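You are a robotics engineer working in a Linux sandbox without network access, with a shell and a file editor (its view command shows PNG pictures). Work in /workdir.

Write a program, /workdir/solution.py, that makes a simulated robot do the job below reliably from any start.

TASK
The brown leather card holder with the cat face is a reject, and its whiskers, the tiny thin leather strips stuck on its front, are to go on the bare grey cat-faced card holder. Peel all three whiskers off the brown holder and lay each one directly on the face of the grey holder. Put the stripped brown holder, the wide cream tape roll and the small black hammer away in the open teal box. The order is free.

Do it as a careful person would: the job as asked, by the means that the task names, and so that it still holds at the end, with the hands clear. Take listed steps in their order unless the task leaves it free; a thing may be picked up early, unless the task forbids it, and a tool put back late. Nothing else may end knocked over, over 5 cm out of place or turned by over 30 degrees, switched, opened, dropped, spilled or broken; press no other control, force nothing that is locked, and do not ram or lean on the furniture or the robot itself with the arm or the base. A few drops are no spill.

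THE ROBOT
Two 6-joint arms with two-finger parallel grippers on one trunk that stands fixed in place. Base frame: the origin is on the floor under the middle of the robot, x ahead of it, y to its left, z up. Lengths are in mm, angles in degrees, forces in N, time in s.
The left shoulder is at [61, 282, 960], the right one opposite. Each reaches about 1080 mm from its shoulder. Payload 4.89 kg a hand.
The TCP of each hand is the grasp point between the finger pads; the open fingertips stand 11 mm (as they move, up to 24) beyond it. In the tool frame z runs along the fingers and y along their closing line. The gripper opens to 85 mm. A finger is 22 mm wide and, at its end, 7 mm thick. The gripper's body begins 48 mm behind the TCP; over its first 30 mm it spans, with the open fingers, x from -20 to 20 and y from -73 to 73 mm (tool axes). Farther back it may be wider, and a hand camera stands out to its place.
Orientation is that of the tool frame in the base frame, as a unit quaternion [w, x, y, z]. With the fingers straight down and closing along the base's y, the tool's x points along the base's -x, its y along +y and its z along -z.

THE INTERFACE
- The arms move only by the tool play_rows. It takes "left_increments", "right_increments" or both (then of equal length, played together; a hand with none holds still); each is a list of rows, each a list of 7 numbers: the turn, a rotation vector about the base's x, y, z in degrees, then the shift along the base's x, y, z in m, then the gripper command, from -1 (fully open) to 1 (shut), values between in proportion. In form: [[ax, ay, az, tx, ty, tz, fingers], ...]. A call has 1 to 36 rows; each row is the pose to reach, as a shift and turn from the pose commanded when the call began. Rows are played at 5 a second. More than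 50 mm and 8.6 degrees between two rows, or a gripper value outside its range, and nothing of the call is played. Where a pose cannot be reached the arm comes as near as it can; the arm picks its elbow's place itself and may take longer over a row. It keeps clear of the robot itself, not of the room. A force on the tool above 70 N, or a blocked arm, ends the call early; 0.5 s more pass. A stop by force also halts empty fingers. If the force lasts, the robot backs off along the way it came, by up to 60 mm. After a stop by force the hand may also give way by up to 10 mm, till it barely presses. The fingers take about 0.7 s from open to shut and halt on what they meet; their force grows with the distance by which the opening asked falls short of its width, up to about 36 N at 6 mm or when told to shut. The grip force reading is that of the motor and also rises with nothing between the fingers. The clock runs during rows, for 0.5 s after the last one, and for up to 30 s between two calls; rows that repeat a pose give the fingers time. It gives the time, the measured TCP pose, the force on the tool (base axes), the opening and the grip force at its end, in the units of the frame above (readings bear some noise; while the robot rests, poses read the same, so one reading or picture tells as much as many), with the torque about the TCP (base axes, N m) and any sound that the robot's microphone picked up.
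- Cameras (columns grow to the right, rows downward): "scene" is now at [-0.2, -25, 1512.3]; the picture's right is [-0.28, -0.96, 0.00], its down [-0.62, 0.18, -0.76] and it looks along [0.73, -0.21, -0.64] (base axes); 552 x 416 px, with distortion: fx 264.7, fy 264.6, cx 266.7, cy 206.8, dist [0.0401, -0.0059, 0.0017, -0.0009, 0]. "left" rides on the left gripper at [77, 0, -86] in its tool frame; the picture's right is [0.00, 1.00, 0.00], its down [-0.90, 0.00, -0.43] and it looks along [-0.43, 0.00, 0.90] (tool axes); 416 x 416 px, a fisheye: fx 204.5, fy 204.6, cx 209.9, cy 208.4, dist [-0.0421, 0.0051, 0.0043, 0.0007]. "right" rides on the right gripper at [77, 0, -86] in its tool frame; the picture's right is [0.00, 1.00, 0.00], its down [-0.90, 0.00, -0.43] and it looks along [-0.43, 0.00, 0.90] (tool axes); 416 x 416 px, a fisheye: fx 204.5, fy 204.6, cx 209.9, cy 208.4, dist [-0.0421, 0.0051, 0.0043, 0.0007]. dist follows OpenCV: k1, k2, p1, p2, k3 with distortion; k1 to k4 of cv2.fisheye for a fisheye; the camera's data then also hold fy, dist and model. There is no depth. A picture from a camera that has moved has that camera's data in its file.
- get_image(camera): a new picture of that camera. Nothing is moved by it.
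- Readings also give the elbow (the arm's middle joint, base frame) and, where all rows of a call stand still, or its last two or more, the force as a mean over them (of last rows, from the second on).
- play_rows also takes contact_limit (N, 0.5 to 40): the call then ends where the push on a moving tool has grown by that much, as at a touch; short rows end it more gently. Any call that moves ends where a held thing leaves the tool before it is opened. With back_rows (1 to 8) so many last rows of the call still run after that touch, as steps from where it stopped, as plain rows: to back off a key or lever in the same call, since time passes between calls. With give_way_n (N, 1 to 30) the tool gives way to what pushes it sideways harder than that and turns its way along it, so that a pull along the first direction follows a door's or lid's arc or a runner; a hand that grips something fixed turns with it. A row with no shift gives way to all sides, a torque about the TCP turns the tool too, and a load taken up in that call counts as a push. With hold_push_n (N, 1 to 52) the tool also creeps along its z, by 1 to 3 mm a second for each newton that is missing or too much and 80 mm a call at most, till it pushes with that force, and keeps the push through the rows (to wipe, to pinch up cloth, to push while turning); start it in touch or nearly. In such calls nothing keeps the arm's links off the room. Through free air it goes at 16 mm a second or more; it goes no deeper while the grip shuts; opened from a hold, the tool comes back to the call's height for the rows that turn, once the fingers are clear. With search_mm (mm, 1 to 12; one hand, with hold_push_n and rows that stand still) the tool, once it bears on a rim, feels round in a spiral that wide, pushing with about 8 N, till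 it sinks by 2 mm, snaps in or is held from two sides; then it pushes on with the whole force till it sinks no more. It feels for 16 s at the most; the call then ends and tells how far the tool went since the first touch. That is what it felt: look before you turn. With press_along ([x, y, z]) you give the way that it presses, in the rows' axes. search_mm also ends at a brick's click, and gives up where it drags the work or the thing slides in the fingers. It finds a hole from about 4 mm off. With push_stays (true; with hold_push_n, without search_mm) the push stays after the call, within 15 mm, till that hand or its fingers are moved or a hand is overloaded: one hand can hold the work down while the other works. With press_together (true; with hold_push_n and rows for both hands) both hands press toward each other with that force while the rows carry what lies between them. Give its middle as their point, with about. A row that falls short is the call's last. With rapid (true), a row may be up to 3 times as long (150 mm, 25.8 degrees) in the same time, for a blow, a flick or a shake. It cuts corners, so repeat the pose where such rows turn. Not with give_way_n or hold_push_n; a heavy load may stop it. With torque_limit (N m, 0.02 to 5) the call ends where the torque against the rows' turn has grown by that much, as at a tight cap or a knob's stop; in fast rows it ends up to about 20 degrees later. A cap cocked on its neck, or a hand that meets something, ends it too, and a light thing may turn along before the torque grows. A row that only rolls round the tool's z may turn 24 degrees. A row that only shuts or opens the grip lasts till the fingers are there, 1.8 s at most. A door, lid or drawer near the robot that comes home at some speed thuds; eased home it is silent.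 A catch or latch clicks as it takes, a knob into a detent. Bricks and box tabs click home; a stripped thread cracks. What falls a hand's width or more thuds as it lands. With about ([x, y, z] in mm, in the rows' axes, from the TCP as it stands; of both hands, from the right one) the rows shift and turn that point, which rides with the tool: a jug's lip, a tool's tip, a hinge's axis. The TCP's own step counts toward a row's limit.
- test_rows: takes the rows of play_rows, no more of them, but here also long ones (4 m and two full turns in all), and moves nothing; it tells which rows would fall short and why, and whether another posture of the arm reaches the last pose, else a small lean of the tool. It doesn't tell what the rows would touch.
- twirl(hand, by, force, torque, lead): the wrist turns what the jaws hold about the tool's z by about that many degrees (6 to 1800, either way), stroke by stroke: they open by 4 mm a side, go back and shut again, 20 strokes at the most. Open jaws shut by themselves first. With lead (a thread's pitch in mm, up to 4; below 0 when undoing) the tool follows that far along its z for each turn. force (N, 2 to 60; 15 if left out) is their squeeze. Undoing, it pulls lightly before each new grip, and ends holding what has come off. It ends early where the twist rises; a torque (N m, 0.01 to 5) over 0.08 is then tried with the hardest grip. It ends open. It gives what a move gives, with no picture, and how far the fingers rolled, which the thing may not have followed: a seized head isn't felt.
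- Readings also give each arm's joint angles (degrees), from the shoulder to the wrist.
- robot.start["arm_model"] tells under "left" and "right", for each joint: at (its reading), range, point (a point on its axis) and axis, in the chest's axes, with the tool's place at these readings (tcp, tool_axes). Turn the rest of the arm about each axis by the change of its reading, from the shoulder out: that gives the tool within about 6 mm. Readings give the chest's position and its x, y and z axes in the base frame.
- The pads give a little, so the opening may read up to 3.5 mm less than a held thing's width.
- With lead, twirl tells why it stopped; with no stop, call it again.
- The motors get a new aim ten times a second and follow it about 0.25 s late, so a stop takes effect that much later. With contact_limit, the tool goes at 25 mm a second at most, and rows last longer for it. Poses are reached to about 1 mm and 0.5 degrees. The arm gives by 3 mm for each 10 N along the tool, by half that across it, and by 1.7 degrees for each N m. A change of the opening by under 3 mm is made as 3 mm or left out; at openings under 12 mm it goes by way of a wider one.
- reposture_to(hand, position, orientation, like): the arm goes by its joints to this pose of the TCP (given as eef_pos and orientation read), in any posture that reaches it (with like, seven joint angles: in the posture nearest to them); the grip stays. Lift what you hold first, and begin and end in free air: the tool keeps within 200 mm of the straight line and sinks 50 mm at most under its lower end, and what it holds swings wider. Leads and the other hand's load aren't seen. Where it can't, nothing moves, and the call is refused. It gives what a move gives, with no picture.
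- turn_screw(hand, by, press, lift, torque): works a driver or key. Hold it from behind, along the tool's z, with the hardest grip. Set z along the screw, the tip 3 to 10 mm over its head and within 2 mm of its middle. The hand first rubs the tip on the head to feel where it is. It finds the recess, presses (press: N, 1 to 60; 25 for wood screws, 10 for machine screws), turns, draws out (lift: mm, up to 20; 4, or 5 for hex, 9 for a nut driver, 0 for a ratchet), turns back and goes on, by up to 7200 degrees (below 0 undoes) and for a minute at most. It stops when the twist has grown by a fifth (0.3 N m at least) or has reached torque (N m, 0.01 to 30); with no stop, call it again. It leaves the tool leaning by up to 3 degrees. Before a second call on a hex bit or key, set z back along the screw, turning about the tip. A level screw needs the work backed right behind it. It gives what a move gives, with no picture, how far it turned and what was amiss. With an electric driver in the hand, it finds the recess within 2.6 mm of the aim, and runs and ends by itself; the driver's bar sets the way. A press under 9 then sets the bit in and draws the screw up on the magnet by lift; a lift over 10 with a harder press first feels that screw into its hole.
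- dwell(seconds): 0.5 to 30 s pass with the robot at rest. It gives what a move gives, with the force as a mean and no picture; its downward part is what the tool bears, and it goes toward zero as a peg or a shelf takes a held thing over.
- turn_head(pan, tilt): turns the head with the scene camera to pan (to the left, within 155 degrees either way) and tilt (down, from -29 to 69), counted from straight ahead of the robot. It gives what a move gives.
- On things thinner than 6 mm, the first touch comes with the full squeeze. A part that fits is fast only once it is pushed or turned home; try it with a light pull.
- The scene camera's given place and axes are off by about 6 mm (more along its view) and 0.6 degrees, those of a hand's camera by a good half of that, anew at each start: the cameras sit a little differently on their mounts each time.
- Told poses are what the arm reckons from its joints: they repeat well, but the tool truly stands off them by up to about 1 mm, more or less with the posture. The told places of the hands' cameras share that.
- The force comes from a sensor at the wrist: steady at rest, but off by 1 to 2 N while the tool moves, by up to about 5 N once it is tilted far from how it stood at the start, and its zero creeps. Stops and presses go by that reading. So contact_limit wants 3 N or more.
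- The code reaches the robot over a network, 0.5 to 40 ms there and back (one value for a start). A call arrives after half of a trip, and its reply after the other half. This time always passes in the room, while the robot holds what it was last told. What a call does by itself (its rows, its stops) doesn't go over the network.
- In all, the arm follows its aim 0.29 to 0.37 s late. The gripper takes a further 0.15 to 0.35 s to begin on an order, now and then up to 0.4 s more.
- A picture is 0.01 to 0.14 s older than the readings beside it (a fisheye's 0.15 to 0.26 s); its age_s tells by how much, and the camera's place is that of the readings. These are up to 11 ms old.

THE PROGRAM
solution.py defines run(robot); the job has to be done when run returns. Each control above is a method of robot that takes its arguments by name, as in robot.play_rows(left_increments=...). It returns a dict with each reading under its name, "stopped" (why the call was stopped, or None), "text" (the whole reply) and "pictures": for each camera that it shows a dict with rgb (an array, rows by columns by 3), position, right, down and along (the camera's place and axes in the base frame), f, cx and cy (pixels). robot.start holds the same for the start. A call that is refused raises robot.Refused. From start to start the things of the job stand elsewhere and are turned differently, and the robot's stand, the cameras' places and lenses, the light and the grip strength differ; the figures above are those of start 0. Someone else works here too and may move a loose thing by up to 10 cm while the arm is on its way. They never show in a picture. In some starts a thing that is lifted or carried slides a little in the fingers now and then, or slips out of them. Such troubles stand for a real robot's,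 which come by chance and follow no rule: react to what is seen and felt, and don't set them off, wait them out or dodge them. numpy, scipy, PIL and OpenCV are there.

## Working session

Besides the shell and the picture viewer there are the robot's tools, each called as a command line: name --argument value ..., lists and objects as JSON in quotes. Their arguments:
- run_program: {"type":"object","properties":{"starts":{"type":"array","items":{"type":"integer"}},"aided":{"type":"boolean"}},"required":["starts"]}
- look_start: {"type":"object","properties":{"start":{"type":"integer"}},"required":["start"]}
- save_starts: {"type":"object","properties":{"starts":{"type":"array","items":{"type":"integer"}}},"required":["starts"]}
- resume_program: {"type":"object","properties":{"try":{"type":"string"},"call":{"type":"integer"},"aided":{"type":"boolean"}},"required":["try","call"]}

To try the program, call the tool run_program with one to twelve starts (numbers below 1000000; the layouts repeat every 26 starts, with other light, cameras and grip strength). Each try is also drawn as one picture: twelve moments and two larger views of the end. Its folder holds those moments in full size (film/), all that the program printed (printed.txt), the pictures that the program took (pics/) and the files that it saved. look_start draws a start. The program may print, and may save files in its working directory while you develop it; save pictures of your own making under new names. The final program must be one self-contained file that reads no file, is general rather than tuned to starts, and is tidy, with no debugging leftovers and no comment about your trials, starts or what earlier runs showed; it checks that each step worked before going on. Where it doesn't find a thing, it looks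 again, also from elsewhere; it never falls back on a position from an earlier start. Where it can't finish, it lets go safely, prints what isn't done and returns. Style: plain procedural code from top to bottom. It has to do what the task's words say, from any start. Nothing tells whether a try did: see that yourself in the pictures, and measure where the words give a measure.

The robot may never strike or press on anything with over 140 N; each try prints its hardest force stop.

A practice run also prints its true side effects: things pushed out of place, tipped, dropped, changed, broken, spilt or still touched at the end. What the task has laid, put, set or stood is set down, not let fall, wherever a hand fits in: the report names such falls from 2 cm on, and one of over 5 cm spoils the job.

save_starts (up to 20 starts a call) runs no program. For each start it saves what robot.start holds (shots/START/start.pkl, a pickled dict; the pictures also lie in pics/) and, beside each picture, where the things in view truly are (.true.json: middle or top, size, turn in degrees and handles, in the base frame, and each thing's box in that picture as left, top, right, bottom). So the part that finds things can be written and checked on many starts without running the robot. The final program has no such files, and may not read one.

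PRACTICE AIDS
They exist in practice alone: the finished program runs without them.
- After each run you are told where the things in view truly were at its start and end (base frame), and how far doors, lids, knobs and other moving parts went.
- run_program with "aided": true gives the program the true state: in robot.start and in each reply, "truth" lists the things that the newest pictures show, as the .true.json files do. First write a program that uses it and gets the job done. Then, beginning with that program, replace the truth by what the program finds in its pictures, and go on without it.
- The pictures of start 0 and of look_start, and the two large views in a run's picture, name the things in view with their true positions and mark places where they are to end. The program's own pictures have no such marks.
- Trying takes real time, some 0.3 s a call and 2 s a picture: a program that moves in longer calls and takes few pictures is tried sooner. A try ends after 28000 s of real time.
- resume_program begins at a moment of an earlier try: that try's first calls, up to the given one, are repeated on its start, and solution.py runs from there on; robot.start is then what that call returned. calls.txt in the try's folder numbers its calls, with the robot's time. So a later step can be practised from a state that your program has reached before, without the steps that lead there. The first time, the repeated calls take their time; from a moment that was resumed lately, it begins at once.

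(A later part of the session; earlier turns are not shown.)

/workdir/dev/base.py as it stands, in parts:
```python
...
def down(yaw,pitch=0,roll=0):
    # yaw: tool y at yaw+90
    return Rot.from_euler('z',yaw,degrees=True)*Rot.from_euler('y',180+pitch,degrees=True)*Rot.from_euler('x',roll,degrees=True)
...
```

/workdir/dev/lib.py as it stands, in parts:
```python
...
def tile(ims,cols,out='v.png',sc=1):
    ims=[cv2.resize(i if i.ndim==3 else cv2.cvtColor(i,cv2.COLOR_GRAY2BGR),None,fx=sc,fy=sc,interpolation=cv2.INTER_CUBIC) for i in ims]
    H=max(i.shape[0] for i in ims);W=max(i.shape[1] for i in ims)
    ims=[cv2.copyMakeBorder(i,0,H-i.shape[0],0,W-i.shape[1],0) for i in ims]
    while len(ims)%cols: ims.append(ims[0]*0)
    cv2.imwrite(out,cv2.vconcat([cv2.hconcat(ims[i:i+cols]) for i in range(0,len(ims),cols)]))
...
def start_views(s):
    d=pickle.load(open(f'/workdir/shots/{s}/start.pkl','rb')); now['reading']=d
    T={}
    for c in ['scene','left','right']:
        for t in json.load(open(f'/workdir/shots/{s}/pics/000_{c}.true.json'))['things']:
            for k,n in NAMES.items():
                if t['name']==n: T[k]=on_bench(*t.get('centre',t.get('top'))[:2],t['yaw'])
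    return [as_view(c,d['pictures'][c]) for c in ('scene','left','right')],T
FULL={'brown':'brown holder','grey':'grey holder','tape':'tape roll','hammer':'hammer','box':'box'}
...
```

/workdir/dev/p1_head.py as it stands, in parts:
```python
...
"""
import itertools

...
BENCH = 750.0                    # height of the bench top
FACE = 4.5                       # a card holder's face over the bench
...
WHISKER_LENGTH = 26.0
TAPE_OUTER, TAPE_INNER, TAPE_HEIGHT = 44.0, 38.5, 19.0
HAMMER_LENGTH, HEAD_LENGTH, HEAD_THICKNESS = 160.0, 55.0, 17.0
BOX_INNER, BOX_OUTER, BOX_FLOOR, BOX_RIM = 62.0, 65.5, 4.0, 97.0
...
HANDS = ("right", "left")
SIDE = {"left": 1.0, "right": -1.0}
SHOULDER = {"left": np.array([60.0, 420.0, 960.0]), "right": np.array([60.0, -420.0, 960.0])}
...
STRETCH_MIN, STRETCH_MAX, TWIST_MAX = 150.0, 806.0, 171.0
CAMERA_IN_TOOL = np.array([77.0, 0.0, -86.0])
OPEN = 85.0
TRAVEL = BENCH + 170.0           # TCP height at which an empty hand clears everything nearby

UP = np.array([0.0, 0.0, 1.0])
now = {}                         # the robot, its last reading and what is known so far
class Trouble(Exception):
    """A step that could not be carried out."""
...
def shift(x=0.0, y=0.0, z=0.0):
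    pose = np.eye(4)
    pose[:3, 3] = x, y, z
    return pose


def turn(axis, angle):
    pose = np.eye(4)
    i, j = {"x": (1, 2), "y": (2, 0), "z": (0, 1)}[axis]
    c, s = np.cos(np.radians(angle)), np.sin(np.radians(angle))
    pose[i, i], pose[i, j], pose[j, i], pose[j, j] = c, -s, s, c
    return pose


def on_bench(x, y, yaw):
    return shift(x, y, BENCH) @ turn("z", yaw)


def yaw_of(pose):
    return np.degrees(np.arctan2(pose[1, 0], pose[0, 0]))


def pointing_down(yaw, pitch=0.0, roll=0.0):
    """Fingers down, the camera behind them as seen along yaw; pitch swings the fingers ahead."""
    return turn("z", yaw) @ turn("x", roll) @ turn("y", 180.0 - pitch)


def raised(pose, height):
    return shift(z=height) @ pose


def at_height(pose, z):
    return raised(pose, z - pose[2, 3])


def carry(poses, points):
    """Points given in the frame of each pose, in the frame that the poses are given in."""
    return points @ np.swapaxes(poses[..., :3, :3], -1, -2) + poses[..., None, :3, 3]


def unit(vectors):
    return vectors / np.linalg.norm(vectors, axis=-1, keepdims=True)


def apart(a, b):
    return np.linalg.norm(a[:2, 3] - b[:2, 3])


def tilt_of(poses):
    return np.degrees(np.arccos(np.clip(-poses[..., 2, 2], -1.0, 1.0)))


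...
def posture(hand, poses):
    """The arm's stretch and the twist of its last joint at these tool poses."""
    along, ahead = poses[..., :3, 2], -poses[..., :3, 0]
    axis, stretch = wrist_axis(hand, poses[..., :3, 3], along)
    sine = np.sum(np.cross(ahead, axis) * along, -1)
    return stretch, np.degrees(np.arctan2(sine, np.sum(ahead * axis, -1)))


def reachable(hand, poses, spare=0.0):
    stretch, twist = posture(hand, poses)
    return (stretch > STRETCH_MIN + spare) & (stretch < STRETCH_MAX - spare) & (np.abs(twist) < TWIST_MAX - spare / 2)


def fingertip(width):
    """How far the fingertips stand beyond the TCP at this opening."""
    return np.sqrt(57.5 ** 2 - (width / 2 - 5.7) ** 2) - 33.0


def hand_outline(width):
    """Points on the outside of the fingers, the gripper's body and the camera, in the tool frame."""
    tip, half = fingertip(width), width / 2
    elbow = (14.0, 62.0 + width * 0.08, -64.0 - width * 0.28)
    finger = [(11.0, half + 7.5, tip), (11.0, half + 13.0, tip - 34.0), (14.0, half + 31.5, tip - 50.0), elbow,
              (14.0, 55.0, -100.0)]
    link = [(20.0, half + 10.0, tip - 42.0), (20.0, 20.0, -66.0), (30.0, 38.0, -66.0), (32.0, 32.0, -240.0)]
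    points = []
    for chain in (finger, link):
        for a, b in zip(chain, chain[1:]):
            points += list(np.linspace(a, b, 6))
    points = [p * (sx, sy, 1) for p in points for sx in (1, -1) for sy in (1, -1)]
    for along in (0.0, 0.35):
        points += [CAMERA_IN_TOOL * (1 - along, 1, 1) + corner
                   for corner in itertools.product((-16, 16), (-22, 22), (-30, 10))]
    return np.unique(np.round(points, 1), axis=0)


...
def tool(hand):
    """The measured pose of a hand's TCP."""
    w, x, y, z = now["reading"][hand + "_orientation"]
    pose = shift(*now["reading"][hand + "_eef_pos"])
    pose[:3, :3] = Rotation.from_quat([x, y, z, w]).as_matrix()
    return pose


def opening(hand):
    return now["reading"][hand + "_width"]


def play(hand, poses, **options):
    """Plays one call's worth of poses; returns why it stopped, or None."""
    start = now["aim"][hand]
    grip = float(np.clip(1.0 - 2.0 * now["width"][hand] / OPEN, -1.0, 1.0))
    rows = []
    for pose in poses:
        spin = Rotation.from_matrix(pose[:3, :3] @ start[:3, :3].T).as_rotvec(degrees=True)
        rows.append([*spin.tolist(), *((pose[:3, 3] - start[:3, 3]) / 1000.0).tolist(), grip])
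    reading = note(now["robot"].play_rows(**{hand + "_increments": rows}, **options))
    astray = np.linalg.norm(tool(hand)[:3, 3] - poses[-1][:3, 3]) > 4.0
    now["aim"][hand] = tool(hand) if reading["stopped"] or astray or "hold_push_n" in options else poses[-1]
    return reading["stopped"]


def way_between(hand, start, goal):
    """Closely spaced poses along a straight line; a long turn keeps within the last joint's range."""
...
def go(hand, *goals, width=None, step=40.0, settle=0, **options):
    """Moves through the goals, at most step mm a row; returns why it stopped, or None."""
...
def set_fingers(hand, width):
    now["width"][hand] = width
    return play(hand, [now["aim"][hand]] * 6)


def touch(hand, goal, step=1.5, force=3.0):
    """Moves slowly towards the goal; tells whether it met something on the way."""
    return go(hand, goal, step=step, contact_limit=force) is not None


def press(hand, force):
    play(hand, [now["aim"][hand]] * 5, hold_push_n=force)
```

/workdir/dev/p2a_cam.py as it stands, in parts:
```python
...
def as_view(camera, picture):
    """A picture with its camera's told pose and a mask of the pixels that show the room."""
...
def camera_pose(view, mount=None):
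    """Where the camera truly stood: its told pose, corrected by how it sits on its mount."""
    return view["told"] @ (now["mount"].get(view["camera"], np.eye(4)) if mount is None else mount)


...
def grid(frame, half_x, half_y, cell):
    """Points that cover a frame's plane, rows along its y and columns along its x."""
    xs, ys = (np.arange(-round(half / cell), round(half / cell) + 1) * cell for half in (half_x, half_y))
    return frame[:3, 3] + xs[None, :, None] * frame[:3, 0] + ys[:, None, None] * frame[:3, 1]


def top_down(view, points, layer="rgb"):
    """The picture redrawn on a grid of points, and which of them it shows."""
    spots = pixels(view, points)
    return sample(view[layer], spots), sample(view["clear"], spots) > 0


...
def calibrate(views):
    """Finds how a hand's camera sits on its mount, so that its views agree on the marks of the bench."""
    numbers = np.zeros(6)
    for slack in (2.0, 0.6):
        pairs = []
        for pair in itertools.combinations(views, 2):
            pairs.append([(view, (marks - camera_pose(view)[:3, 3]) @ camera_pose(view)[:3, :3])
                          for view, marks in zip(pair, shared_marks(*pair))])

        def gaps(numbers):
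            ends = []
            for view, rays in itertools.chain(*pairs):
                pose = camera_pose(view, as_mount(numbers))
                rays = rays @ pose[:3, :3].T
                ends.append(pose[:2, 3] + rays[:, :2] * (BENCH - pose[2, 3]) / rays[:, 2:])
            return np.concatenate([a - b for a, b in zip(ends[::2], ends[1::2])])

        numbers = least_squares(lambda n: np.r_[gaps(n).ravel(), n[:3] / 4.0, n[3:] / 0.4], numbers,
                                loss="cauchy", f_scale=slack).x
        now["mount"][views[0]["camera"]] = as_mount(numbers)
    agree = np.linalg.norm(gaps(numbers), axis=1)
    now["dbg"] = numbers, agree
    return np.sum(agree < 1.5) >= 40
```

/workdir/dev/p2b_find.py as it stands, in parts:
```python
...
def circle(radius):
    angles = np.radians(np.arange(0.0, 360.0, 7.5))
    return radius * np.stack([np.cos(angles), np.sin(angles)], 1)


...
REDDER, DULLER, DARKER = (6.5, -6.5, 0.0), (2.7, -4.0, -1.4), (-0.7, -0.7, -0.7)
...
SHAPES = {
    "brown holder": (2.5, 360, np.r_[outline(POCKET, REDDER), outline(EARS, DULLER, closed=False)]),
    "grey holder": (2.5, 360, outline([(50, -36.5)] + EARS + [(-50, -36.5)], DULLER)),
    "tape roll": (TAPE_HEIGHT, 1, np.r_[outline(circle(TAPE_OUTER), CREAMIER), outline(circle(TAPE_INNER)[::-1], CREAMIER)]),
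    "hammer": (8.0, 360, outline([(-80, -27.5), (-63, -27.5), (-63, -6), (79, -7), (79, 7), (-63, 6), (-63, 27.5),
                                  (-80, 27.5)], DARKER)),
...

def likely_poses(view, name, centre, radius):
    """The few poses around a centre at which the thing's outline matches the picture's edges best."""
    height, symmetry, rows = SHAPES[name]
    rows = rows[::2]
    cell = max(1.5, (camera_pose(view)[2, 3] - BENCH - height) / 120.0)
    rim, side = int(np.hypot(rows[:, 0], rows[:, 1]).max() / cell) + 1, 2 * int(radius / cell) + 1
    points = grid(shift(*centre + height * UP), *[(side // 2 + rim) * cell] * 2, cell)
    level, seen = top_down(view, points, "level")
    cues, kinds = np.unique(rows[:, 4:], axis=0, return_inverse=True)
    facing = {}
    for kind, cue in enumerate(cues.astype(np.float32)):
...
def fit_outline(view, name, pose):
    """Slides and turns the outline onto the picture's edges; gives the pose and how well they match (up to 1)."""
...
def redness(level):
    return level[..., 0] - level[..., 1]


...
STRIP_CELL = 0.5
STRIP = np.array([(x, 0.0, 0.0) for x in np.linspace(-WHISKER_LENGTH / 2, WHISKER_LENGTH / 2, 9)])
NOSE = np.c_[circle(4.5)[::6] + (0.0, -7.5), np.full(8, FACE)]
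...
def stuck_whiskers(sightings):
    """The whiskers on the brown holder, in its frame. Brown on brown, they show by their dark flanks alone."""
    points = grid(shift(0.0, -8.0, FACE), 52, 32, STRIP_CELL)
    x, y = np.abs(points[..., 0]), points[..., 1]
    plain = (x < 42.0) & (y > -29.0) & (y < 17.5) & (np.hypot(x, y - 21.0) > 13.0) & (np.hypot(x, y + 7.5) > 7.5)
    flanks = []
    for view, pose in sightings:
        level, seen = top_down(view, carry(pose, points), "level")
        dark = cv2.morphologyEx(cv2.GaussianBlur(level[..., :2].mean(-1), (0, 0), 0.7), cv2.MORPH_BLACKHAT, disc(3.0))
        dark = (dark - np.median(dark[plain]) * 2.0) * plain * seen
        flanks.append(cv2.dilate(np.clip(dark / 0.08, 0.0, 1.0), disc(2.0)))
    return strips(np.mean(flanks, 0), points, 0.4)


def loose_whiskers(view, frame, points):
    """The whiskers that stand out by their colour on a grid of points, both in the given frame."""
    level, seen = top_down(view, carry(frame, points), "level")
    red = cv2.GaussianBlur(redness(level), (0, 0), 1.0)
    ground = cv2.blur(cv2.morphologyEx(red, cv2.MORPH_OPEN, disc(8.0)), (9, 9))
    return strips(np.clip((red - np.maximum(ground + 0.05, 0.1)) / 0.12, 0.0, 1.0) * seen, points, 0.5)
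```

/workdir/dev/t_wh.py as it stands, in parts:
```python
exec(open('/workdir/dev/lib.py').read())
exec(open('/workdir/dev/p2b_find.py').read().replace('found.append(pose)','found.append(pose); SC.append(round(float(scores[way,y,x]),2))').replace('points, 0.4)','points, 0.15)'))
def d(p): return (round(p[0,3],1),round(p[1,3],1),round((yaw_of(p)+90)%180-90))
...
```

```bash
cd /workdir; sed -i 's/points, 0.4)$/points, 0.55)/' dev/p2b_find.py; python3 - <<'E'
s=open('/workdir/dev/p2a_cam.py').read()
s=s.replace('''    agree = np.linalg.norm(gaps(numbers), axis=1)
    now["dbg"] = numbers, agree
    return np.sum(agree < 1.5) >= 40
''','''    return np.sum(np.linalg.norm(gaps(numbers), axis=1) < 1.5) >= 40
''')
open('/workdir/dev/p2a_cam.py','w').write(s)
E
cat > dev/p3_plan.py <<'E'


# ---------------------------------------------------------------- ways to take and to place

def resting(pose, points, z):
    """The pose, raised or lowered until the lowest of its points lies at height z."""
    return raised(pose, z - carry(pose, points)[:, 2].min())


def pad_corners(width):
    return np.array([(x, y * (width / 2 + 7.5), fingertip(width)) for x in (-11, 11) for y in (-1, 1)])


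def pinch(x, y, yaw, pitch, roll, width, z):
    """A tool pose whose fingertips reach down to height z with their lowest stretch at (x, y)."""
    pose = pointing_down(yaw, pitch, roll)
    lowest = np.array([np.clip(pitch / 15.0, -1.0, 1.0) * 7.0, 0.0, fingertip(width)])
    pose[:2, 3] = np.array([x, y]) - (pose[:3, :3] @ lowest)[:2]
    return resting(pose, pad_corners(width), z)


def nearness(poses):
    """How far places in the box's frame lie from its middle towards the robot."""
    return poses[..., :2, 3] @ unit(np.linalg.inv(now["box"])[:2, 3])


def holder_ways():
    """The holder is taken across its pocket near one end and let in with its other end first."""
    body = np.array([(x * 51.0, y * 37.5, z) for x in (-1, 1) for y in (-1, 1) for z in (0.0, FACE)])
    grasps, places = [], []
    for end, flip, pitch in itertools.product((0, 180), (0, 180), range(0, 41, 8)):
        grasp = shift(0.0, -8.0) @ turn("z", end) @ pinch(-36.0, 0.0, flip, -pitch if flip else pitch, 0.0, 59.0, 0.0)
        grasps.append((grasp, 0.2 * pitch + 5.0 * (flip == 0), end))
    for end, side, slope, ahead, aside in itertools.product((0, 180), range(0, 360, 90), range(30, 66, 4),
                                                            range(-8, 25, 8), (-6, 0, 6)):
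        place = turn("z", side) @ shift(ahead, aside) @ turn("y", slope) @ turn("z", end)
        short = max(45.0 - ahead - 51.0 * np.cos(np.radians(slope)), 0.0)
        places.append((resting(place, body, BOX_FLOOR), 1.5 * slope + 2.0 * short, end))
    return dict(body=body, grasps=grasps, places=places, wide=70.0, held=(52.0, 66.0), free=70.0, feel=8.0, leeway=14.0)


def tape_ways():
    """The roll is taken by its wall and let in with its other side first, towards the box's near corner."""
    body = np.array([(x, y, z) for x, y in circle(TAPE_OUTER)[::2] for z in (0.0, TAPE_HEIGHT)])
    wall = (TAPE_OUTER + TAPE_INNER) / 2
    grasps, places = [], []
    for around in range(0, 360, 30):
        for flip, pitch in itertools.product((0, 180), (-30, -15, 0, 15, 30)):
            grasp = turn("z", around) @ pinch(0.0, wall, flip, pitch, 0.0, 6.0, 6.0 - abs(pitch) / 15.0)
            grasps.append((grasp, 0.4 * abs(pitch) + clutter(now["tape roll"] @ turn("z", around) @ shift(0.0, 58.0)), around))
        for side, slope, x, y in itertools.product(range(0, 360, 45), (6, 12, 18, 24), (-10, 0, 10), (-10, 0, 10)):
            place = shift(x, y) @ turn("z", side) @ turn("x", slope) @ turn("z", -around)
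            places.append((resting(place, body, BOX_FLOOR), slope - 0.5 * nearness(place), around))
    return dict(body=body, grasps=grasps, places=places, wide=22.0, held=(2.0, 12.0), free=16.0, feel=0.0, leeway=20.0)


def clutter(pose):
    """How unlike the bare cloth the latest picture looks around a place where a finger is to go down."""
    level, seen = top_down(now["views"][-1], grid(pose, 22, 12, 2.0), "level")
    around, seen_around = top_down(now["views"][-1], grid(pose, 120, 120, 8.0), "level")
    if not seen.any():
        return 20.0
    return 15.0 * (np.percentile(level[seen] @ DULLER, 80) - np.percentile(around[seen_around] @ DULLER, 15))


def hammer_ways():
    """The hammer is longer than the box: it goes in head first and leans from corner to corner."""
    half, radius = HAMMER_LENGTH / 2, HEAD_THICKNESS / 2
    body = np.array([(x - half + radius, y * HEAD_LENGTH / 2, z + radius) for y in (-1, 1)
                     for x, z in ((radius, 0), (-radius, 0), (0, radius), (0, -radius))]
                    + [(x, y, 1.0) for x in np.linspace(-60.0, half, 15) for y in (-7.0, 7.0)])
    grasps, places = [], []
    for x, flip, pitch, roll in itertools.product((-20, -5, 10, 25), (0, 180), range(-40, 41, 10), (-12, 0, 12)):
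        grasp = pinch(x, 0.0, flip, pitch, roll, 14.0, 1.0)
        grasps.append((grasp, 0.5 * (x + 20) + 0.5 * abs(pitch) + 2.0 * abs(roll), 0))
    for corner, slope, gap in itertools.product(range(45, 360, 90), (35, 40, 45, 52), (46.0, 54.0)):
        head = turn("z", corner) @ shift(gap - BOX_INNER * 2 ** 0.5)
        place = head @ turn("y", -slope) @ shift(half - radius, 0.0, -radius)
        places.append((resting(place, body, BOX_FLOOR), slope + gap + 0.15 * nearness(head), 0))
    return dict(body=body, grasps=grasps, places=places, wide=38.0, held=(7.0, 20.0), free=28.0, feel=0.0, leeway=40.0)


WAYS = {"brown holder": holder_ways, "tape roll": tape_ways, "hammer": hammer_ways}


def room_inside(poses, points):
    """How far points that enter the box stay from its walls; the poses are in the box's frame."""
    spots = carry(poses, points)
    return np.maximum(BOX_INNER - np.abs(spots[..., :2]).max(-1), spots[..., 2] - BOX_RIM).min(-1)


def room_outside(poses, width):
    """How far a hand at these poses stays from the outside of the box."""
    if "box" not in now:
        return np.full(poses.shape[:-2], np.inf)
    spots = carry(np.linalg.inv(now["box"]) @ poses, hand_outline(width))
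    return np.maximum(np.abs(spots[..., :2]).max(-1) - BOX_OUTER, spots[..., 2] - BOX_RIM).min(-1)


def best_drop(hand, ways, grasp, key, spare):
    """The cheapest placement in the box for a thing held at this grasp, as its cost and the tool's pose."""
    places = np.array([place for place, _, other in ways["places"] if other == key])
    costs = np.array([cost for _, cost, other in ways["places"] if other == key])
    drops = now["box"] @ places @ grasp
    good = reachable(hand, drops, spare) & reachable(hand, raised(drops, OVER_RIM), spare)
    if not good.any():
        return np.inf, None
    places, drops, costs = places[good], drops[good], costs[good]
    room = np.minimum(room_inside(places, ways["body"]), room_inside(places @ grasp, hand_outline(ways["free"])))
    costs = costs + 0.15 * tilt_of(drops) + 3.0 * np.maximum(8.0 - room, 0.0) + np.where(room < 3.5, np.inf, 0.0)
    return costs.min(), drops[np.argmin(costs)]


def best_grasp(name, ways, hands):
    """The hand and the grasp that bring a thing into the box with the least tilting and the most room."""
    body = hand_outline(ways["wide"])
    options = []
    for hand, (grasp, cost, key) in itertools.product(hands, ways["grasps"]):
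        pick = now[name] @ grasp
        if not (reachable(hand, pick, 6.0) and reachable(hand, at_height(pick, TRAVEL), 6.0)):
            continue
        if carry(pick, body)[body[:, 2] < -30.0, 2].min() < BENCH + 22.0 or room_outside(pick, ways["wide"]) < 8.0:
            continue
        cost += sum(40.0 * (apart(pick, failed) < 25.0) for failed in now["failed"])
        options.append((cost + best_drop(hand, ways, grasp, key, 6.0)[0] + 10.0 * (hand != now["hand"]), hand, grasp, key))
    cost, hand, grasp, key = min(options, key=lambda option: option[0], default=(np.inf, None, None, None))
    if not np.isfinite(cost):
        raise Trouble(f"neither arm can bring the {name} into the box")
    return hand, grasp, key


def gaps_to(poses, points, half_x, half_y):
    """How far points stay outside a rectangle around each pose."""
    if not len(points):
        return np.full(poses.shape[:-2], np.inf)
    local = np.abs(carry(np.linalg.inv(poses), np.asarray(points)))
    return np.maximum(local[..., 0] - half_x, local[..., 1] - half_y).min(-1)


def points_of(whiskers):
    return [point for whisker in whiskers for point in carry(whisker, STRIP)]


def cheapest(hand, poses, costs, what):
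    """The number of the cheapest tool pose that is in reach and clear of the box."""
    costs = costs + 0.02 * np.abs(posture(hand, poses)[1] - posture(hand, now["aim"][hand])[1])
    for index in np.argsort(np.where(reachable(hand, poses, 4.0), costs, np.inf))[:3000]:
        if reachable(hand, poses[index], 4.0) and room_outside(poses[index], NARROW) > 8.0:
            return index
    raise Trouble("the hand can't get to " + what)


def whisker_grasp(hand, base, whiskers, others):
    """The whisker that is best taken first, and the grasp on it, with the fingers off the others and the nose."""
    options = [(index, pinch(x, 0.0, flip, 0.0, 0.0, NARROW, 0.0), 0.5 * abs(x))
               for index in range(len(whiskers)) for x in range(-9, 10, 3) for flip in (0, 180)]
    poses = np.array([whiskers[index] @ grasp for index, grasp, _ in options])
    costs = []
    for (index, _, cost), pose in zip(options, poses):
        crowd = points_of(others + whiskers[:index] + whiskers[index + 1:]) + list(NOSE) * (base != "bench")
        costs.append(cost + 2.0 * max(3.0 - gaps_to(pose, crowd, 11.0, NARROW / 2 + 7.5), 0.0))
    return options[cheapest(hand, now[base] @ poses, np.array(costs), "a whisker")][:2]


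def whisker_place(hand, grasp, laid):
    """Where on the grey holder's face the held whisker goes: beside the nose, and clear of those laid before."""
    x, y, yaw = np.reshape(np.meshgrid(np.arange(-34, 35, 4), np.arange(-28, 13, 2), np.arange(0, 360, 10)), (3, -1))
    places = np.tile(np.eye(4), (len(x), 1, 1))
    places[:, :3, :3] = Rotation.from_rotvec(yaw[:, None] * UP, degrees=True).as_matrix()
    places[:, :3, 3] = np.c_[x, y, np.full(len(x), FACE)]
    costs = np.min([np.hypot(x - a, y - b) + 0.3 * np.abs((yaw - angle + 90) % 180 - 90)
                    for a, b, angle in ((-26, 4, -10), (-26, -18, 10), (26, -8, 0))], 0)
    costs += 4.0 * np.maximum(5.0 - gaps_to(places @ grasp, points_of(laid), 11.0, NARROW / 2 + 7.5), 0.0)
    costs += 4.0 * np.maximum(4.0 - gaps_to(places, points_of(laid) + list(NOSE), WHISKER_LENGTH / 2, 2.5), 0.0)
    costs += 10.0 * np.maximum(5.0 - inside_face(places), 0.0)
    return places[cheapest(hand, now["grey holder"] @ places @ grasp, costs, "the grey holder's face")]


def inside_face(whiskers):
    """How far whiskers, given in a holder's frame, stay inside the edge of its face."""
    points = carry(whiskers, STRIP)
    return np.minimum(50.0 - np.abs(points[..., 0]), 29.0 - np.abs(points[..., 1] + 7.5)).min(-1)
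E
mv dev/p4_truthjob.py dev/old_truthjob.py
cat > dev/p4_job.py <<'E'


# ---------------------------------------------------------------- getting about

def move(hand, *goals, **options):
    stopped = go(hand, *goals, **options)
    if stopped:
        raise Trouble(stopped)


def shifted_along_arm(hand, poses, distances):
    """Copies of the poses, moved level away from the shoulder by each of the distances."""
    poses = np.repeat(poses[..., None, :, :], len(distances), -3)
    poses[..., :2, 3] += np.asarray(distances)[:, None] * unit(poses[..., :2, 3] - SHOULDER[hand][:2])
    return poses


def within_reach(hand, pose):
    poses = shifted_along_arm(hand, pose, sorted(range(-300, 300, 5), key=abs))
    stretch = posture(hand, poses)[0]
    return poses[np.argmax((stretch > STRETCH_MIN) & (stretch < STRETCH_MAX))]


def travel(hand, goal, width=None, lowest=TRAVEL, **options):
    """Goes up, across and down to the goal; crosses no lower than told, and high enough to clear the box."""
    start, width = now["aim"][hand], now["width"][hand] if width is None else width
    for height in np.arange(lowest, max(lowest, TRAVEL) + 61.0, 20.0):
        up, over = (within_reach(hand, at_height(pose, max(pose[2, 3], height))) for pose in (start, goal))
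        if room_outside(way_between(hand, up, over)[::12], max(width, now["width"][hand])).min() > 8.0:
            break
    legs = [pose for pose, end in ((up, start), (over, goal)) if pose[2, 3] > end[2, 3] + 1.0]
    if legs and legs[0] is up and width > now["width"][hand]:
        move(hand, legs.pop(0), **options)
    move(hand, *legs, goal, width=width, **{"settle": 2, **options})


def park(hand):
    travel(hand, shift(530.0, SIDE[hand] * 500.0, BENCH + 400.0) @ pointing_down(0.0), OPEN, settle=0)


def use(hand, around):
    """Clears the way for a hand and, the first time, finds how its camera sits from views of the bench."""
    if now["hand"] != hand:
        park(HANDS[hand == HANDS[0]])
        now["hand"] = hand
    if hand not in now["surveys"]:
        views = []
        for twist, pitch, height in ((-80, 0, 280), (80, 0, 280), (0, 20, 240), (130, 0, 260), (-130, 0, 260)):
            views.append(look_at(around, height, twist, pitch))
            if len(views) >= 3 and calibrate(views):
                break
        now["surveys"][hand] = views


# ---------------------------------------------------------------- looking

def look():
    hand = now["hand"]
    now["views"].append(as_view(hand, now["robot"].get_image(camera=hand)["pictures"][hand]))
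    return now["views"][-1]


def viewpoint(target, height, yaw, pitch):
    """The tool pose that puts the camera at this height, with the target in clear view beside the fingers."""
    pose = pointing_down(yaw, pitch)
    eye = on_bench(*target[:2], yaw) @ shift(-height * np.tan(np.radians(pitch + 10.0)), 0.0, height)
    pose[:3, 3] = eye[:3, 3] - pose[:3, :3] @ CAMERA_IN_TOOL
    return pose


def look_at(target, height, twist=None, pitch=0):
    """Takes a picture of a point on the bench from above, as nearly as the arm allows."""
    hand = now["hand"]
    twist = posture(hand, now["aim"][hand])[1] if twist is None else twist
    pulls = np.array([0, -20, 20, -50, 50, -90, 90, -140, 140, -200, -300, -450])
    choices = list(itertools.product((0, 40, 110), range(0, 360, 15), (-15, 0, 10, 20, 30)))
    poses = shifted_along_arm(hand, np.array([viewpoint(target, height + more, *rest) for more, *rest in choices]), pulls)
    costs = (np.array([0.5 * more + abs(lean - pitch) for more, _, lean in choices])[:, None] + 0.6 * np.abs(pulls)
             + 0.2 * np.abs(posture(hand, poses)[1] - twist) + np.where(reachable(hand, poses, 12.0), 0.0, np.inf))
    for pose in poses.reshape(-1, 4, 4)[np.argsort(costs.ravel())]:
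        if room_outside(pose, OPEN) > 15.0:
            travel(hand, pose, OPEN)
            return look()


def sightings(name, views):
    """Where these views seem to show a thing, the best match first."""
    found = []
    for view in views:
        eye = camera_pose(view)
        ahead = np.clip((BENCH - eye[2, 3]) / min(eye[2, 2], -0.5) * (0.5 if view["fisheye"] else 1.0), 0.0, None)
        centre = np.r_[(eye[:3, 3] + ahead * eye[:3, 2])[:2], BENCH]
        found.append(spot(view, name, centre, min(1.4 * (eye[2, 3] - BENCH), 600.0)))
    return [pose for pose, match in sorted(found, key=lambda fit: -fit[1]) if match > 0.75 * SURE[name]]


def locate(name, height=260.0):
    """Finds a thing from close above: where it was, where pictures hint at it, or else all over the bench."""
    leads = [now[name]] if name in now else sightings(name, now["views"][-8:])
    hand, known = now["hand"], [now[other][:3, 3] for other in (name, "box", "brown holder") if other in now]
    lookouts = [np.array([x, y, BENCH]) for x in (420, 660, 900) for y in range(-720, 721, 240)
                if 300.0 < np.hypot(x, y - SHOULDER[hand][1]) < 1050.0]
    lookouts = sorted(lookouts, key=lambda point: np.linalg.norm(point - (known or [tool(hand)[:3, 3]])[0]))[:9]
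    tried = []
    while leads or lookouts:
        if leads:
            lead = leads.pop(0)
            looks = sum(apart(lead, other) < 40.0 for other in tried)
            if looks >= 2 or len(tried) >= 10:
                continue
            tried.append(lead)
            twist = (posture(hand, now["aim"][hand])[1] + 270.0) % 360.0 - 180.0 if looks else None
            view = look_at(lead[:3, 3], height, twist)
            pose, match = spot(view, name, lead[:3, 3], 130.0)
            if match > SURE[name] and apart(pose, lead) < 50.0:
                now[name] = pose
                return view
        else:
            view = look_at(lookouts.pop(0), 380.0)
        leads = sightings(name, [view]) + leads
    raise Trouble(f"the {name} is nowhere to be seen")


def still_there(name, view, slack):
    """Updates a thing's pose from a view that may show it only in part; tells whether it has stayed put."""
    before = now[name]
    pose, match = fit_outline(view, name, before)
    if match < SURE[name] or apart(pose, before) > 5.0:
        other, better = spot(view, name, before[:3, 3], 125.0)
        if better > match + 0.05:
            pose, match = other, better
    if match < 0.78 * SURE[name]:
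        raise Trouble(f"the {name} is not where it was")
    now[name] = pose
    return np.abs(carry(pose, STRIP * 4) - carry(before, STRIP * 4)).max() < slack or (
        SHAPES[name][1] == 1 and apart(pose, before) < slack)


def look_past(name, pose):
    """Hovers a little beyond a holder, turned like the pose, where the fingers don't hide it, and looks."""
    hand = now["hand"]
    hover = raised(pose, 45.0)
    beyond = hover.copy()
    beyond[:2, 3] = now[name][:2, 3] - 25.0 * unit(pose[:2, 0])
    for part in (1.0, 0.7, 0.4, 0.0):
        goal = part * beyond + (1.0 - part) * hover
        if reachable(hand, goal) and room_outside(goal, NARROW) > 8.0:
            break
    travel(hand, goal, min(now["width"][hand], NARROW), lowest=LOW)
    return look()


# ---------------------------------------------------------------- the whiskers

def whiskers_on_brown():
    """Looks at the brown holder's face from close by and from three sides."""
    hand, name = now["hand"], "brown holder"
    locate(name)
    poses = []
    for side in (-90, 30, 150):
        options = [viewpoint(now[name][:3, 3], height, yaw_of(now[name]) + side + more, 28)
                   for height in (90, 110) for more in (0, 20, -20, 40, -40)]
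        poses += [pose for pose in options if reachable(hand, pose, 6.0) and room_outside(pose, OPEN) > 15.0][:1]
    backwards = posture(hand, now["aim"][hand])[1] > 0.0
    seen = []
    for pose in sorted(poses, key=lambda pose: posture(hand, pose)[1], reverse=bool(backwards)):
        travel(hand, pose, OPEN, lowest=LOW + 25.0)
        view = look()
        if not still_there(name, view, 20.0):
            raise Trouble("the brown holder was moved")
        seen.append((view, now[name]))
    if len(seen) < 2:
        raise Trouble("the brown holder can't be seen from close by")
    calibrate(now["surveys"][hand] + [view for view, _ in seen])
    return stuck_whiskers(seen)


def whiskers_on_grey():
    """The whiskers that lie well on the grey holder's face and those that lie askew, in its frame."""
    view = locate("grey holder", 150.0)
    laid, askew = [], []
    for whisker in loose_whiskers(view, now["grey holder"], grid(shift(0.0, 0.0, FACE), 66, 54, STRIP_CELL)):
        clear = gaps_to(whisker, points_of(laid) + list(NOSE), WHISKER_LENGTH / 2 - 2.0, 0.5) > 0.0
        (laid if clear and inside_face(whisker) > -1.0 else askew).append(whisker)
    return laid, askew


def dropped_whiskers():
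    """Searches the bench between and around the holders; gives the first whisker seen there."""
    brown, grey = now["brown holder"][:3, 3], now["grey holder"][:3, 3]
    middle, aside = (brown + grey) / 2, 90.0 * np.cross(UP, unit(grey - brown))
    for target in (middle, brown, grey, middle + aside, middle - aside):
        found = loose_whiskers(look_at(target, 160.0), now["bench"], grid(shift(*target[:2]), 100, 100, STRIP_CELL))
        for whisker in found:
            if inside_face(np.linalg.inv(now["grey holder"]) @ now["bench"] @ whisker) < -1.0:
                view = look_at((now["bench"] @ whisker)[:3, 3], 150.0)
                again = loose_whiskers(view, now["bench"], grid(shift(*whisker[:3, 3]), 30, 30, STRIP_CELL))
                if again:
                    return again[:1]
    raise Trouble("a whisker is nowhere to be seen")


def take_whisker(base, whiskers, others):
    """Pinches one of the whiskers with the fingertips pressed on its ground, and peels it off; gives the grasp."""
    hand = now["hand"]
    index, grasp = whisker_grasp(hand, base, whiskers, others)
    if base != "bench" and not still_there(base, look_past(base, now[base] @ whiskers[index] @ grasp), 20.0):
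        raise Trouble(f"the {base} was moved")
    pick = now[base] @ whiskers.pop(index) @ grasp
    travel(hand, raised(pick, 8.0), NARROW, lowest=LOW, step=25.0, settle=1)
    if not touch(hand, raised(pick, -6.0)):
        raise Trouble("the fingers found no ground beside the whisker")
    press(hand, 3.0)
    set_fingers(hand, 0.0)
    now["taken from"] = pick
    move(hand, raised(now["aim"][hand], 10.0), step=2.5, settle=1)
    check_hold(hand, (1.2, 6.5), "whisker")
    return grasp


def lay_whisker(grasp, laid):
    hand, name = now["hand"], "grey holder"
    for _ in range(3):
        place = whisker_place(hand, grasp, laid)
        if still_there(name, look_past(name, now[name] @ place @ grasp), 8.0):
            break
    else:
        raise Trouble("the grey holder keeps moving")
    drop = now[name] @ place @ grasp
    travel(hand, raised(drop, 7.0), lowest=LOW, step=25.0, settle=1)
    check_hold(hand, (1.2, 6.5), "whisker")
    if not touch(hand, raised(drop, -4.0)):
        raise Trouble("the grey holder's face was not felt")
    move(hand, raised(now["aim"][hand], 0.8))
    release(hand, NARROW - 1.0)
    move(hand, raised(now["aim"][hand], 12.0), step=4.0)


def move_whiskers():
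    """Goes on until three whiskers are seen lying on the grey holder's face."""
    stuck, due = [], None
    for _ in range(10):
        laid, askew = whiskers_on_grey()
        if len(laid) >= 3 and not stuck:
            return
        try:
            if len(laid) != due and "brown holder" not in now["stowed"]:
                due = None
                stuck = whiskers_on_brown()[:3 - len(laid)]
            due = len(laid) + 1
            if stuck:
                grasp = take_whisker("brown holder", stuck, [])
            elif askew:
                grasp = take_whisker("grey holder", askew, laid)
            else:
                grasp = take_whisker("bench", dropped_whiskers(), [])
            lay_whisker(grasp, laid)
        except Trouble as trouble:
            recover(trouble)
    raise Trouble("not all three whiskers lie on the grey holder")


# ---------------------------------------------------------------- holding and letting go

def check_hold(hand, widths, name):
    if not widths[0] < opening(hand) < widths[1]:
        raise Trouble(f"the {name} is not between the fingers")


def release(hand, width):
    set_fingers(hand, width)
    now["taken from"] = None


def recover(trouble):
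    """Sets down what is still in the fingers where it was taken from, and lifts the hand clear."""
    print("Trying again:", trouble)
    hand, origin = now["hand"], now["taken from"]
    if origin is not None and opening(hand) > 1.0:
        try:
            if apart(now["aim"][hand], origin) > 10.0:
                travel(hand, raised(origin, 45.0), lowest=TRAVEL + 30.0, step=25.0, settle=0)
            touch(hand, raised(origin, -2.0), step=3.0)
        except Trouble as more:
            print("While setting it down:", more)
    if origin is not None:
        release(hand, min(opening(hand) + 11.0, OPEN))
    go(hand, within_reach(hand, at_height(now["aim"][hand], max(now["aim"][hand][2, 3], TRAVEL))), step=25.0)


# ---------------------------------------------------------------- into the box

def take(name):
    """Grips a thing in a way that lets it go into the box, and lifts it; gives that way."""
    hand = best_grasp(name, WAYS[name](), HANDS)[0]
    if hand != now["hand"]:
        use(hand, (now[name][:3, 3] + now["box"][:3, 3]) / 2)
        locate("box")
        locate(name)
    ways = WAYS[name]()
    hand, grasp, key = best_grasp(name, ways, [hand])
    travel(hand, raised(now[name] @ grasp, 60.0), ways["wide"])
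    if not still_there(name, look(), 10.0):
        raise Trouble(f"the {name} was moved")
    pick = now[name] @ grasp
    reach_gain = fingertip(np.mean(ways["held"])) - fingertip(ways["wide"])
    move(hand, raised(pick, 24.0 if name != "brown holder" else 8.0), step=20.0)
    if touch(hand, raised(pick, -ways["feel"]), step=2.0):
        if now["aim"][hand][2, 3] > pick[2, 3] + 5.0:
            now["failed"].append(pick)
            raise Trouble(f"the fingers came down on something beside the {name}")
        move(hand, raised(now["aim"][hand], max(reach_gain - 0.8, 0.5)))
    set_fingers(hand, 0.0)
    now["taken from"] = pick
    move(hand, raised(now["aim"][hand], 25.0), step=6.0, settle=1)
    if not ways["held"][0] < opening(hand) < ways["held"][1]:
        now["failed"].append(pick)
    check_hold(hand, ways["held"], name)
    return ways, grasp, key


def lower_into_box(name, ways, grasp, key):
    hand = now["hand"]
    for attempt in range(4):
        cost, drop = best_drop(hand, ways, grasp, key, 0.0)
        if not np.isfinite(cost):
            raise Trouble(f"the {name} won't go into the box as it is held")
        above = raised(drop, OVER_RIM)
        travel(hand, above, lowest=above[2, 3], step=25.0)
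        check_hold(hand, ways["held"], name)
        before = now["box"]
        if still_there("box", look(), 6.0):
            break
    else:
        raise Trouble("the box keeps moving")
    drop = now["box"] @ np.linalg.inv(before) @ drop
    move(hand, raised(drop, OVER_RIM))
    stopped = go(hand, raised(drop, -10.0), step=4.0, contact_limit=3.0)
    if now["aim"][hand][2, 3] > drop[2, 3] + ways["leeway"]:
        go(hand, raised(drop, OVER_RIM), step=15.0)
        raise Trouble(f"the {name} stopped short of the box's floor: {stopped}")
    release(hand, ways["free"])
    move(hand, raised(drop, OVER_RIM), step=15.0)


def shows_in_box(view, name):
    if name == "tape roll":
        fits = [spot(view, name, now["box"][:3, 3] + height * UP, 24.0) for height in (6.0, 14.0)]
        return max(match for _, match in fits) > 0.4
    level, seen = top_down(view, grid(raised(now["box"], BOX_RIM), 58, 58, 1.0), "level")
    if name == "brown holder":
        return np.sum(seen & (redness(level) > 0.25)) > 250
    thin_and_dark = cv2.morphologyEx(level.mean(-1), cv2.MORPH_BLACKHAT, np.ones((21, 21), np.uint8))
    return np.sum(seen & (thin_and_dark > 0.55)) > 400


def put_away(name):
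    """Goes on until the thing is seen inside the box."""
    for _ in range(6):
        locate(name)
        if np.abs(carry(np.linalg.inv(now["box"]), now[name][None, :3, 3])[0, :2]).max() < BOX_INNER:
            break
        try:
            lower_into_box(name, *take(name))
        except Trouble as trouble:
            recover(trouble)
        if shows_in_box(locate("box", 290.0), name):
            break
    else:
        raise Trouble(f"the {name} is not in the box")
    now["stowed"].append(name)


# ---------------------------------------------------------------- the job

def get_bearings():
    """Finds the box and the holders, and takes up the hand that reaches both holders."""
    now["hand"] = HANDS[0]
    park(HANDS[1])
    for name in ("box", "brown holder"):
        leads = sightings(name, now["views"][:3])
        if leads:
            now[name] = leads[0]
        locate(name, 290.0)
    middle = (now["box"][:3, 3] + now["brown holder"][:3, 3]) / 2
    use(HANDS[0], middle)
    locate("grey holder")
    picks = np.array([raised(now[name], 30.0) @ pointing_down(0.0) for name in ("brown holder", "grey holder")])
    stretches = {hand: posture(hand, picks)[0] for hand in HANDS}
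    spares = {hand: min(STRETCH_MAX - stretch.max(), stretch.min() - STRETCH_MIN) for hand, stretch in stretches.items()}
    use(max(HANDS, key=lambda hand: min(spares[hand], 40.0)), middle)


def attempt(what, step, *arguments):
    """Runs a step; where it fails, lets go and says so."""
    try:
        step(*arguments)
        return True
    except (Trouble, now["robot"].Refused) as trouble:
        print(f"Not done: {what} ({trouble})")
        if now["taken from"] is not None:
            recover(trouble)
        return False


def run(robot):
    now.clear()
    now.update(robot=robot, reading=robot.start, mount={}, surveys={}, failed=[], stowed=[], bench=shift(z=BENCH))
    now.update({"taken from": None, "aim": {hand: tool(hand) for hand in HANDS}, "width": dict.fromkeys(HANDS, OPEN)})
    now["views"] = [as_view(camera, picture) for camera, picture in robot.start["pictures"].items()]
    if attempt("the whole job", get_bearings):
        whisker_hand = now["hand"]
        stripped = attempt("moving the whiskers", move_whiskers)
        if stripped:
            attempt("putting the brown holder away", put_away, "brown holder")
        else:
            print("Not done: putting the brown holder away (it may still carry a whisker)")
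        attempt("putting the tape roll away", put_away, "tape roll")
        attempt("putting the hammer away", put_away, "hammer")
        if stripped:
            attempt("changing hands", use, whisker_hand, None)
            attempt("keeping the whiskers on the grey holder", move_whiskers)
    attempt("drawing the hand back", park, now["hand"])
E
python3 - <<'E'
s=open('/workdir/dev/p1_head.py').read()
s=s.replace('''OPEN = 85.0
TRAVEL = BENCH + 170.0           # TCP height at which an empty hand clears everything nearby
''','''OPEN, NARROW = 85.0, 14.0        # the fingers' full opening, and their opening around a whisker
TRAVEL = BENCH + 170.0           # TCP height at which an empty hand clears everything nearby
LOW = BENCH + 55.0               # TCP height at which it clears the flat things
OVER_RIM = BOX_RIM + 18.0        # the lift that takes a thing from the box's floor to above its rim
''')
s=s.replace('def hand_outline(width):','@functools.lru_cache\ndef hand_outline(width):').replace('import itertools','import functools\nimport itertools')
s=s.replace('''def play(hand, poses, **options):
    """Plays one call's worth of poses; returns why it stopped, or None."""
''','''def play(hand, poses, **options):
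    """Plays one call's worth of poses; returns why it stopped, or None."""
''')
open('/workdir/dev/p1_head.py','w').write(s)
s=open('/workdir/dev/p2b_find.py').read()
s=s.replace('''

def likely_poses''','''SURE = {"brown holder": 0.76, "grey holder": 0.8, "tape roll": 0.62, "hammer": 0.8, "box": 0.76}   # match to be trusted


def likely_poses''',1)
open('/workdir/dev/p2b_find.py','w').write(s)
E
cat > dev/d9_debug.py <<'E'


import pickle, time, traceback
_log = open("log.txt", "w")
def _say(*a):
    print("%6.1f" % now["reading"]["time_s"], *a, file=_log, flush=True)
def _who():
    return "/".join(f.name for f in traceback.extract_stack()[:-2] if f.name in globals() and f.name[0] != "_" and f.name not in ("run", "attempt", "go", "move"))[-60:]
def _p(p): return "(%.1f %.1f %.1f y%.0f)" % (*p[:3, 3], yaw_of(p))
_play, _look, _spot, _fit, _strips, _still, _run, _recover, _cal = play, look, spot, fit_outline, strips, still_there, run, recover, calibrate
def play(hand, poses, **o):
    s = _play(hand, poses, **o); r = now["reading"]
    _say("play", hand, _who(), len(poses), o or "", r[hand + "_eef_pos"], "goal", np.round(poses[-1][:3, 3], 1).tolist(), "tilt %.0f" % tilt_of(poses[-1]), "F", r[hand + "_wrist_force"], "T", r[hand + "_wrist_torque"], "w", r[hand + "_width"], (s or "")[:60], [l for l in r["text"].splitlines() if "sound" in l or "hear" in l] or "")
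    return s
def look():
    hand = now["hand"]; r = now["robot"].get_image(camera=hand); now["n"] = now.get("n", 0) + 1
    now["views"].append(as_view(hand, r["pictures"][hand]))
    tag = "%02d_%s" % (now["n"], _who().replace("/", "-")[-40:])
    pickle.dump({"pic": r["pictures"][hand], "truth": r.get("truth"), "hand": hand, "tool": tool(hand), "width": opening(hand), "now": {k: v for k, v in now.items() if k in SHAPES or k == "mount"}}, open(tag + ".pkl", "wb"))
    _say("LOOK", tag, [(t["name"][:9], t.get("centre"), t.get("yaw"), t.get("tilt")) for t in r.get("truth") or [] if any(w in t["name"] for w in ("holder", "whisker", "tape roll", "hammer", "gift")) and "centre" in t])
    return now["views"][-1]
def spot(view, name, centre, radius):
    p, m = _spot(view, name, centre, radius); _say("  spot", name, _p(p), "%.2f" % m); return p, m
def strips(e, p, l):
    f = _strips(e, p, l); _say("  strips", [_p(x) for x in f]); return f
def still_there(name, view, slack):
    b = now[name]; m = _fit(view, name, b)[1]; s = _still(name, view, slack); _say("  still", name, _p(b), _p(now[name]), "%.2f" % m, s); return s
def recover(t):
    _say("TROUBLE", t); _recover(t)
def calibrate(views):
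    ok = _cal(views); m = now["mount"][views[0]["camera"]]; _say("  calibrate", ok, np.round(m[:3, 3], 1), np.round(Rotation.from_matrix(m[:3, :3]).as_rotvec(degrees=True), 2)); return ok
def run(robot):
    try: _run(robot)
    except Exception: print(traceback.format_exc()[-900:]); _say(traceback.format_exc())
    print("end %.0f s" % now["reading"]["time_s"])
E
cat > dev/build.sh <<'E'
cd /workdir; cat dev/p1_head.py dev/p2a_cam.py dev/p2b_find.py dev/p3_plan.py dev/p4_job.py > solution.py
[ "$1" = final ] || cat dev/d9_debug.py >> solution.py
python3 -c "import ast;ast.parse(open('solution.py').read())" && wc -l solution.py
E
sed -i 's/p\[123\]/p[1234]/' dev/lib.py; sh dev/build.sh
cat > dev/t_start.py <<'E'
exec(open('/workdir/dev/lib.py').read())
for s in range(26):
    V,T=start_views(s); o=f'{s:2d} '; t=time.time()
    for k in ('box','brown','hammer'):
        n=FULL[k]; o+=' | '+k
        for v in V:
            eye = camera_pose(v)
            ahead = (BENCH - eye[2, 3]) / min(eye[2, 2], -0.5) * (0.5 if v["fisheye"] else 1.0)
            centre = np.r_[(eye[:3, 3] + ahead * eye[:3, 2])[:2], BENCH]
            p,m=spot(v,n,centre,min(1.4*(eye[2,3]-BENCH),600))
            ref=T.get(k) if k in T else T['grey']@shift(30,140)
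            o+=' %2.0f:%-4.0f'%(m*100,apart(p,ref))
    print(o,round(time.time()-t,1))
E
timeout 550 python3 -u dev/t_start.py
```

```text
1177 solution.py
 0  | box 68:577  62:742  80:240  | brown 93:5    90:2    85:1    | hammer 97:8    61:7    94:3    4.2
 1  | box 71:255  71:751  81:17   | brown 93:5    91:6    89:6    | hammer 97:7    95:6    97:5    3.7
 2  | box 91:547  57:175  65:237  | brown 91:9    90:6    89:4    | hammer 96:20   89:10   94:8    3.2
 3  | box 65:348  76:9    75:558  | brown 91:7    91:5    89:6    | hammer 60:506  60:282  93:4    3.4
 4  | box 91:567  65:198  78:244  | brown 93:11   90:2    86:2    | hammer 96:14   72:239  94:5    3.1
 5  | box 75:518  57:605  68:190  | brown 92:4    91:6    85:4    | hammer 98:4    92:6    91:8    2.7
 6  | box 71:489  67:204  75:208  | brown 92:1    90:4    83:8    | hammer 73:944  67:245  91:7    2.9
 7  | box 74:625  63:187  72:224  | brown 91:22   90:3    87:4    | hammer 93:35   95:8    96:9    2.8
 8  | box 91:553  72:750  72:231  | brown 91:13   90:1    86:5    | hammer 88:22   89:3    90:5    2.8
 9  | box 95:607  61:165  70:234  | brown 93:5    92:5    89:7    | hammer 96:12   92:6    96:3    2.7
10  | box 60:660  65:747  69:220  | brown 90:5    91:2    89:6    | hammer 91:11   78:26   92:9    3.0
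11  | box 91:604  64:868  73:198  | brown 91:12   91:5    85:1    | hammer 98:17   84:700  95:7    2.4
12  | box 76:734  73:15   72:236  | brown 92:3    91:4    90:7    | hammer 97:7    94:7    97:4    2.8
13  | box 95:585  59:239  79:245  | brown 90:13   91:3    85:3    | hammer 97:12   82:7    93:4    3.2
14  | box 81:499  60:772  69:214  | brown 93:12   92:3    91:15   | hammer 97:20   79:6    94:3    3.4
15  | box 90:565  60:173  70:194  | brown 90:7    88:9    84:4    | hammer 93:9    93:15   93:5    3.4
16  | box 83:533  64:245  71:237  | brown 90:5    91:9    89:4    | hammer 95:8    97:9    97:8    3.3
17  | box 77:590  59:246  73:233  | brown 90:26   90:2    85:3    | hammer 97:28   91:2    95:2    3.8
18  | box 68:505  71:200  73:243  | brown 91:7    91:6    87:7    | hammer 96:12   66:187  95:7    3.4
19  | box 68:537  64:167  67:251  | brown 91:2    91:5    85:7    | hammer 94:4    81:7    91:10   2.5
20  | box 96:599  55:322  75:259  | brown 91:6    87:6    85:3    | hammer 96:16   63:459  96:8    2.7
21  | box 76:526  65:19   73:214  | brown 89:8    89:6    91:7    | hammer 94:9    91:8    94:6    2.6
22  | box 90:579  60:791  67:247  | brown 90:8    89:4    85:8    | hammer 95:7    89:11   98:11   2.6
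23  | box 80:722  66:216  69:245  | brown 91:6    90:7    88:8    | hammer 95:9    63:410  97:8    2.5
24  | box 76:500  68:4    74:224  | brown 92:6    88:1    91:5    | hammer 97:12   88:2    96:3    2.5
25  | box 89:588  52:735  69:242  | brown 93:5    88:4    87:10   | hammer 96:7    60:18   96:8    3.2
```

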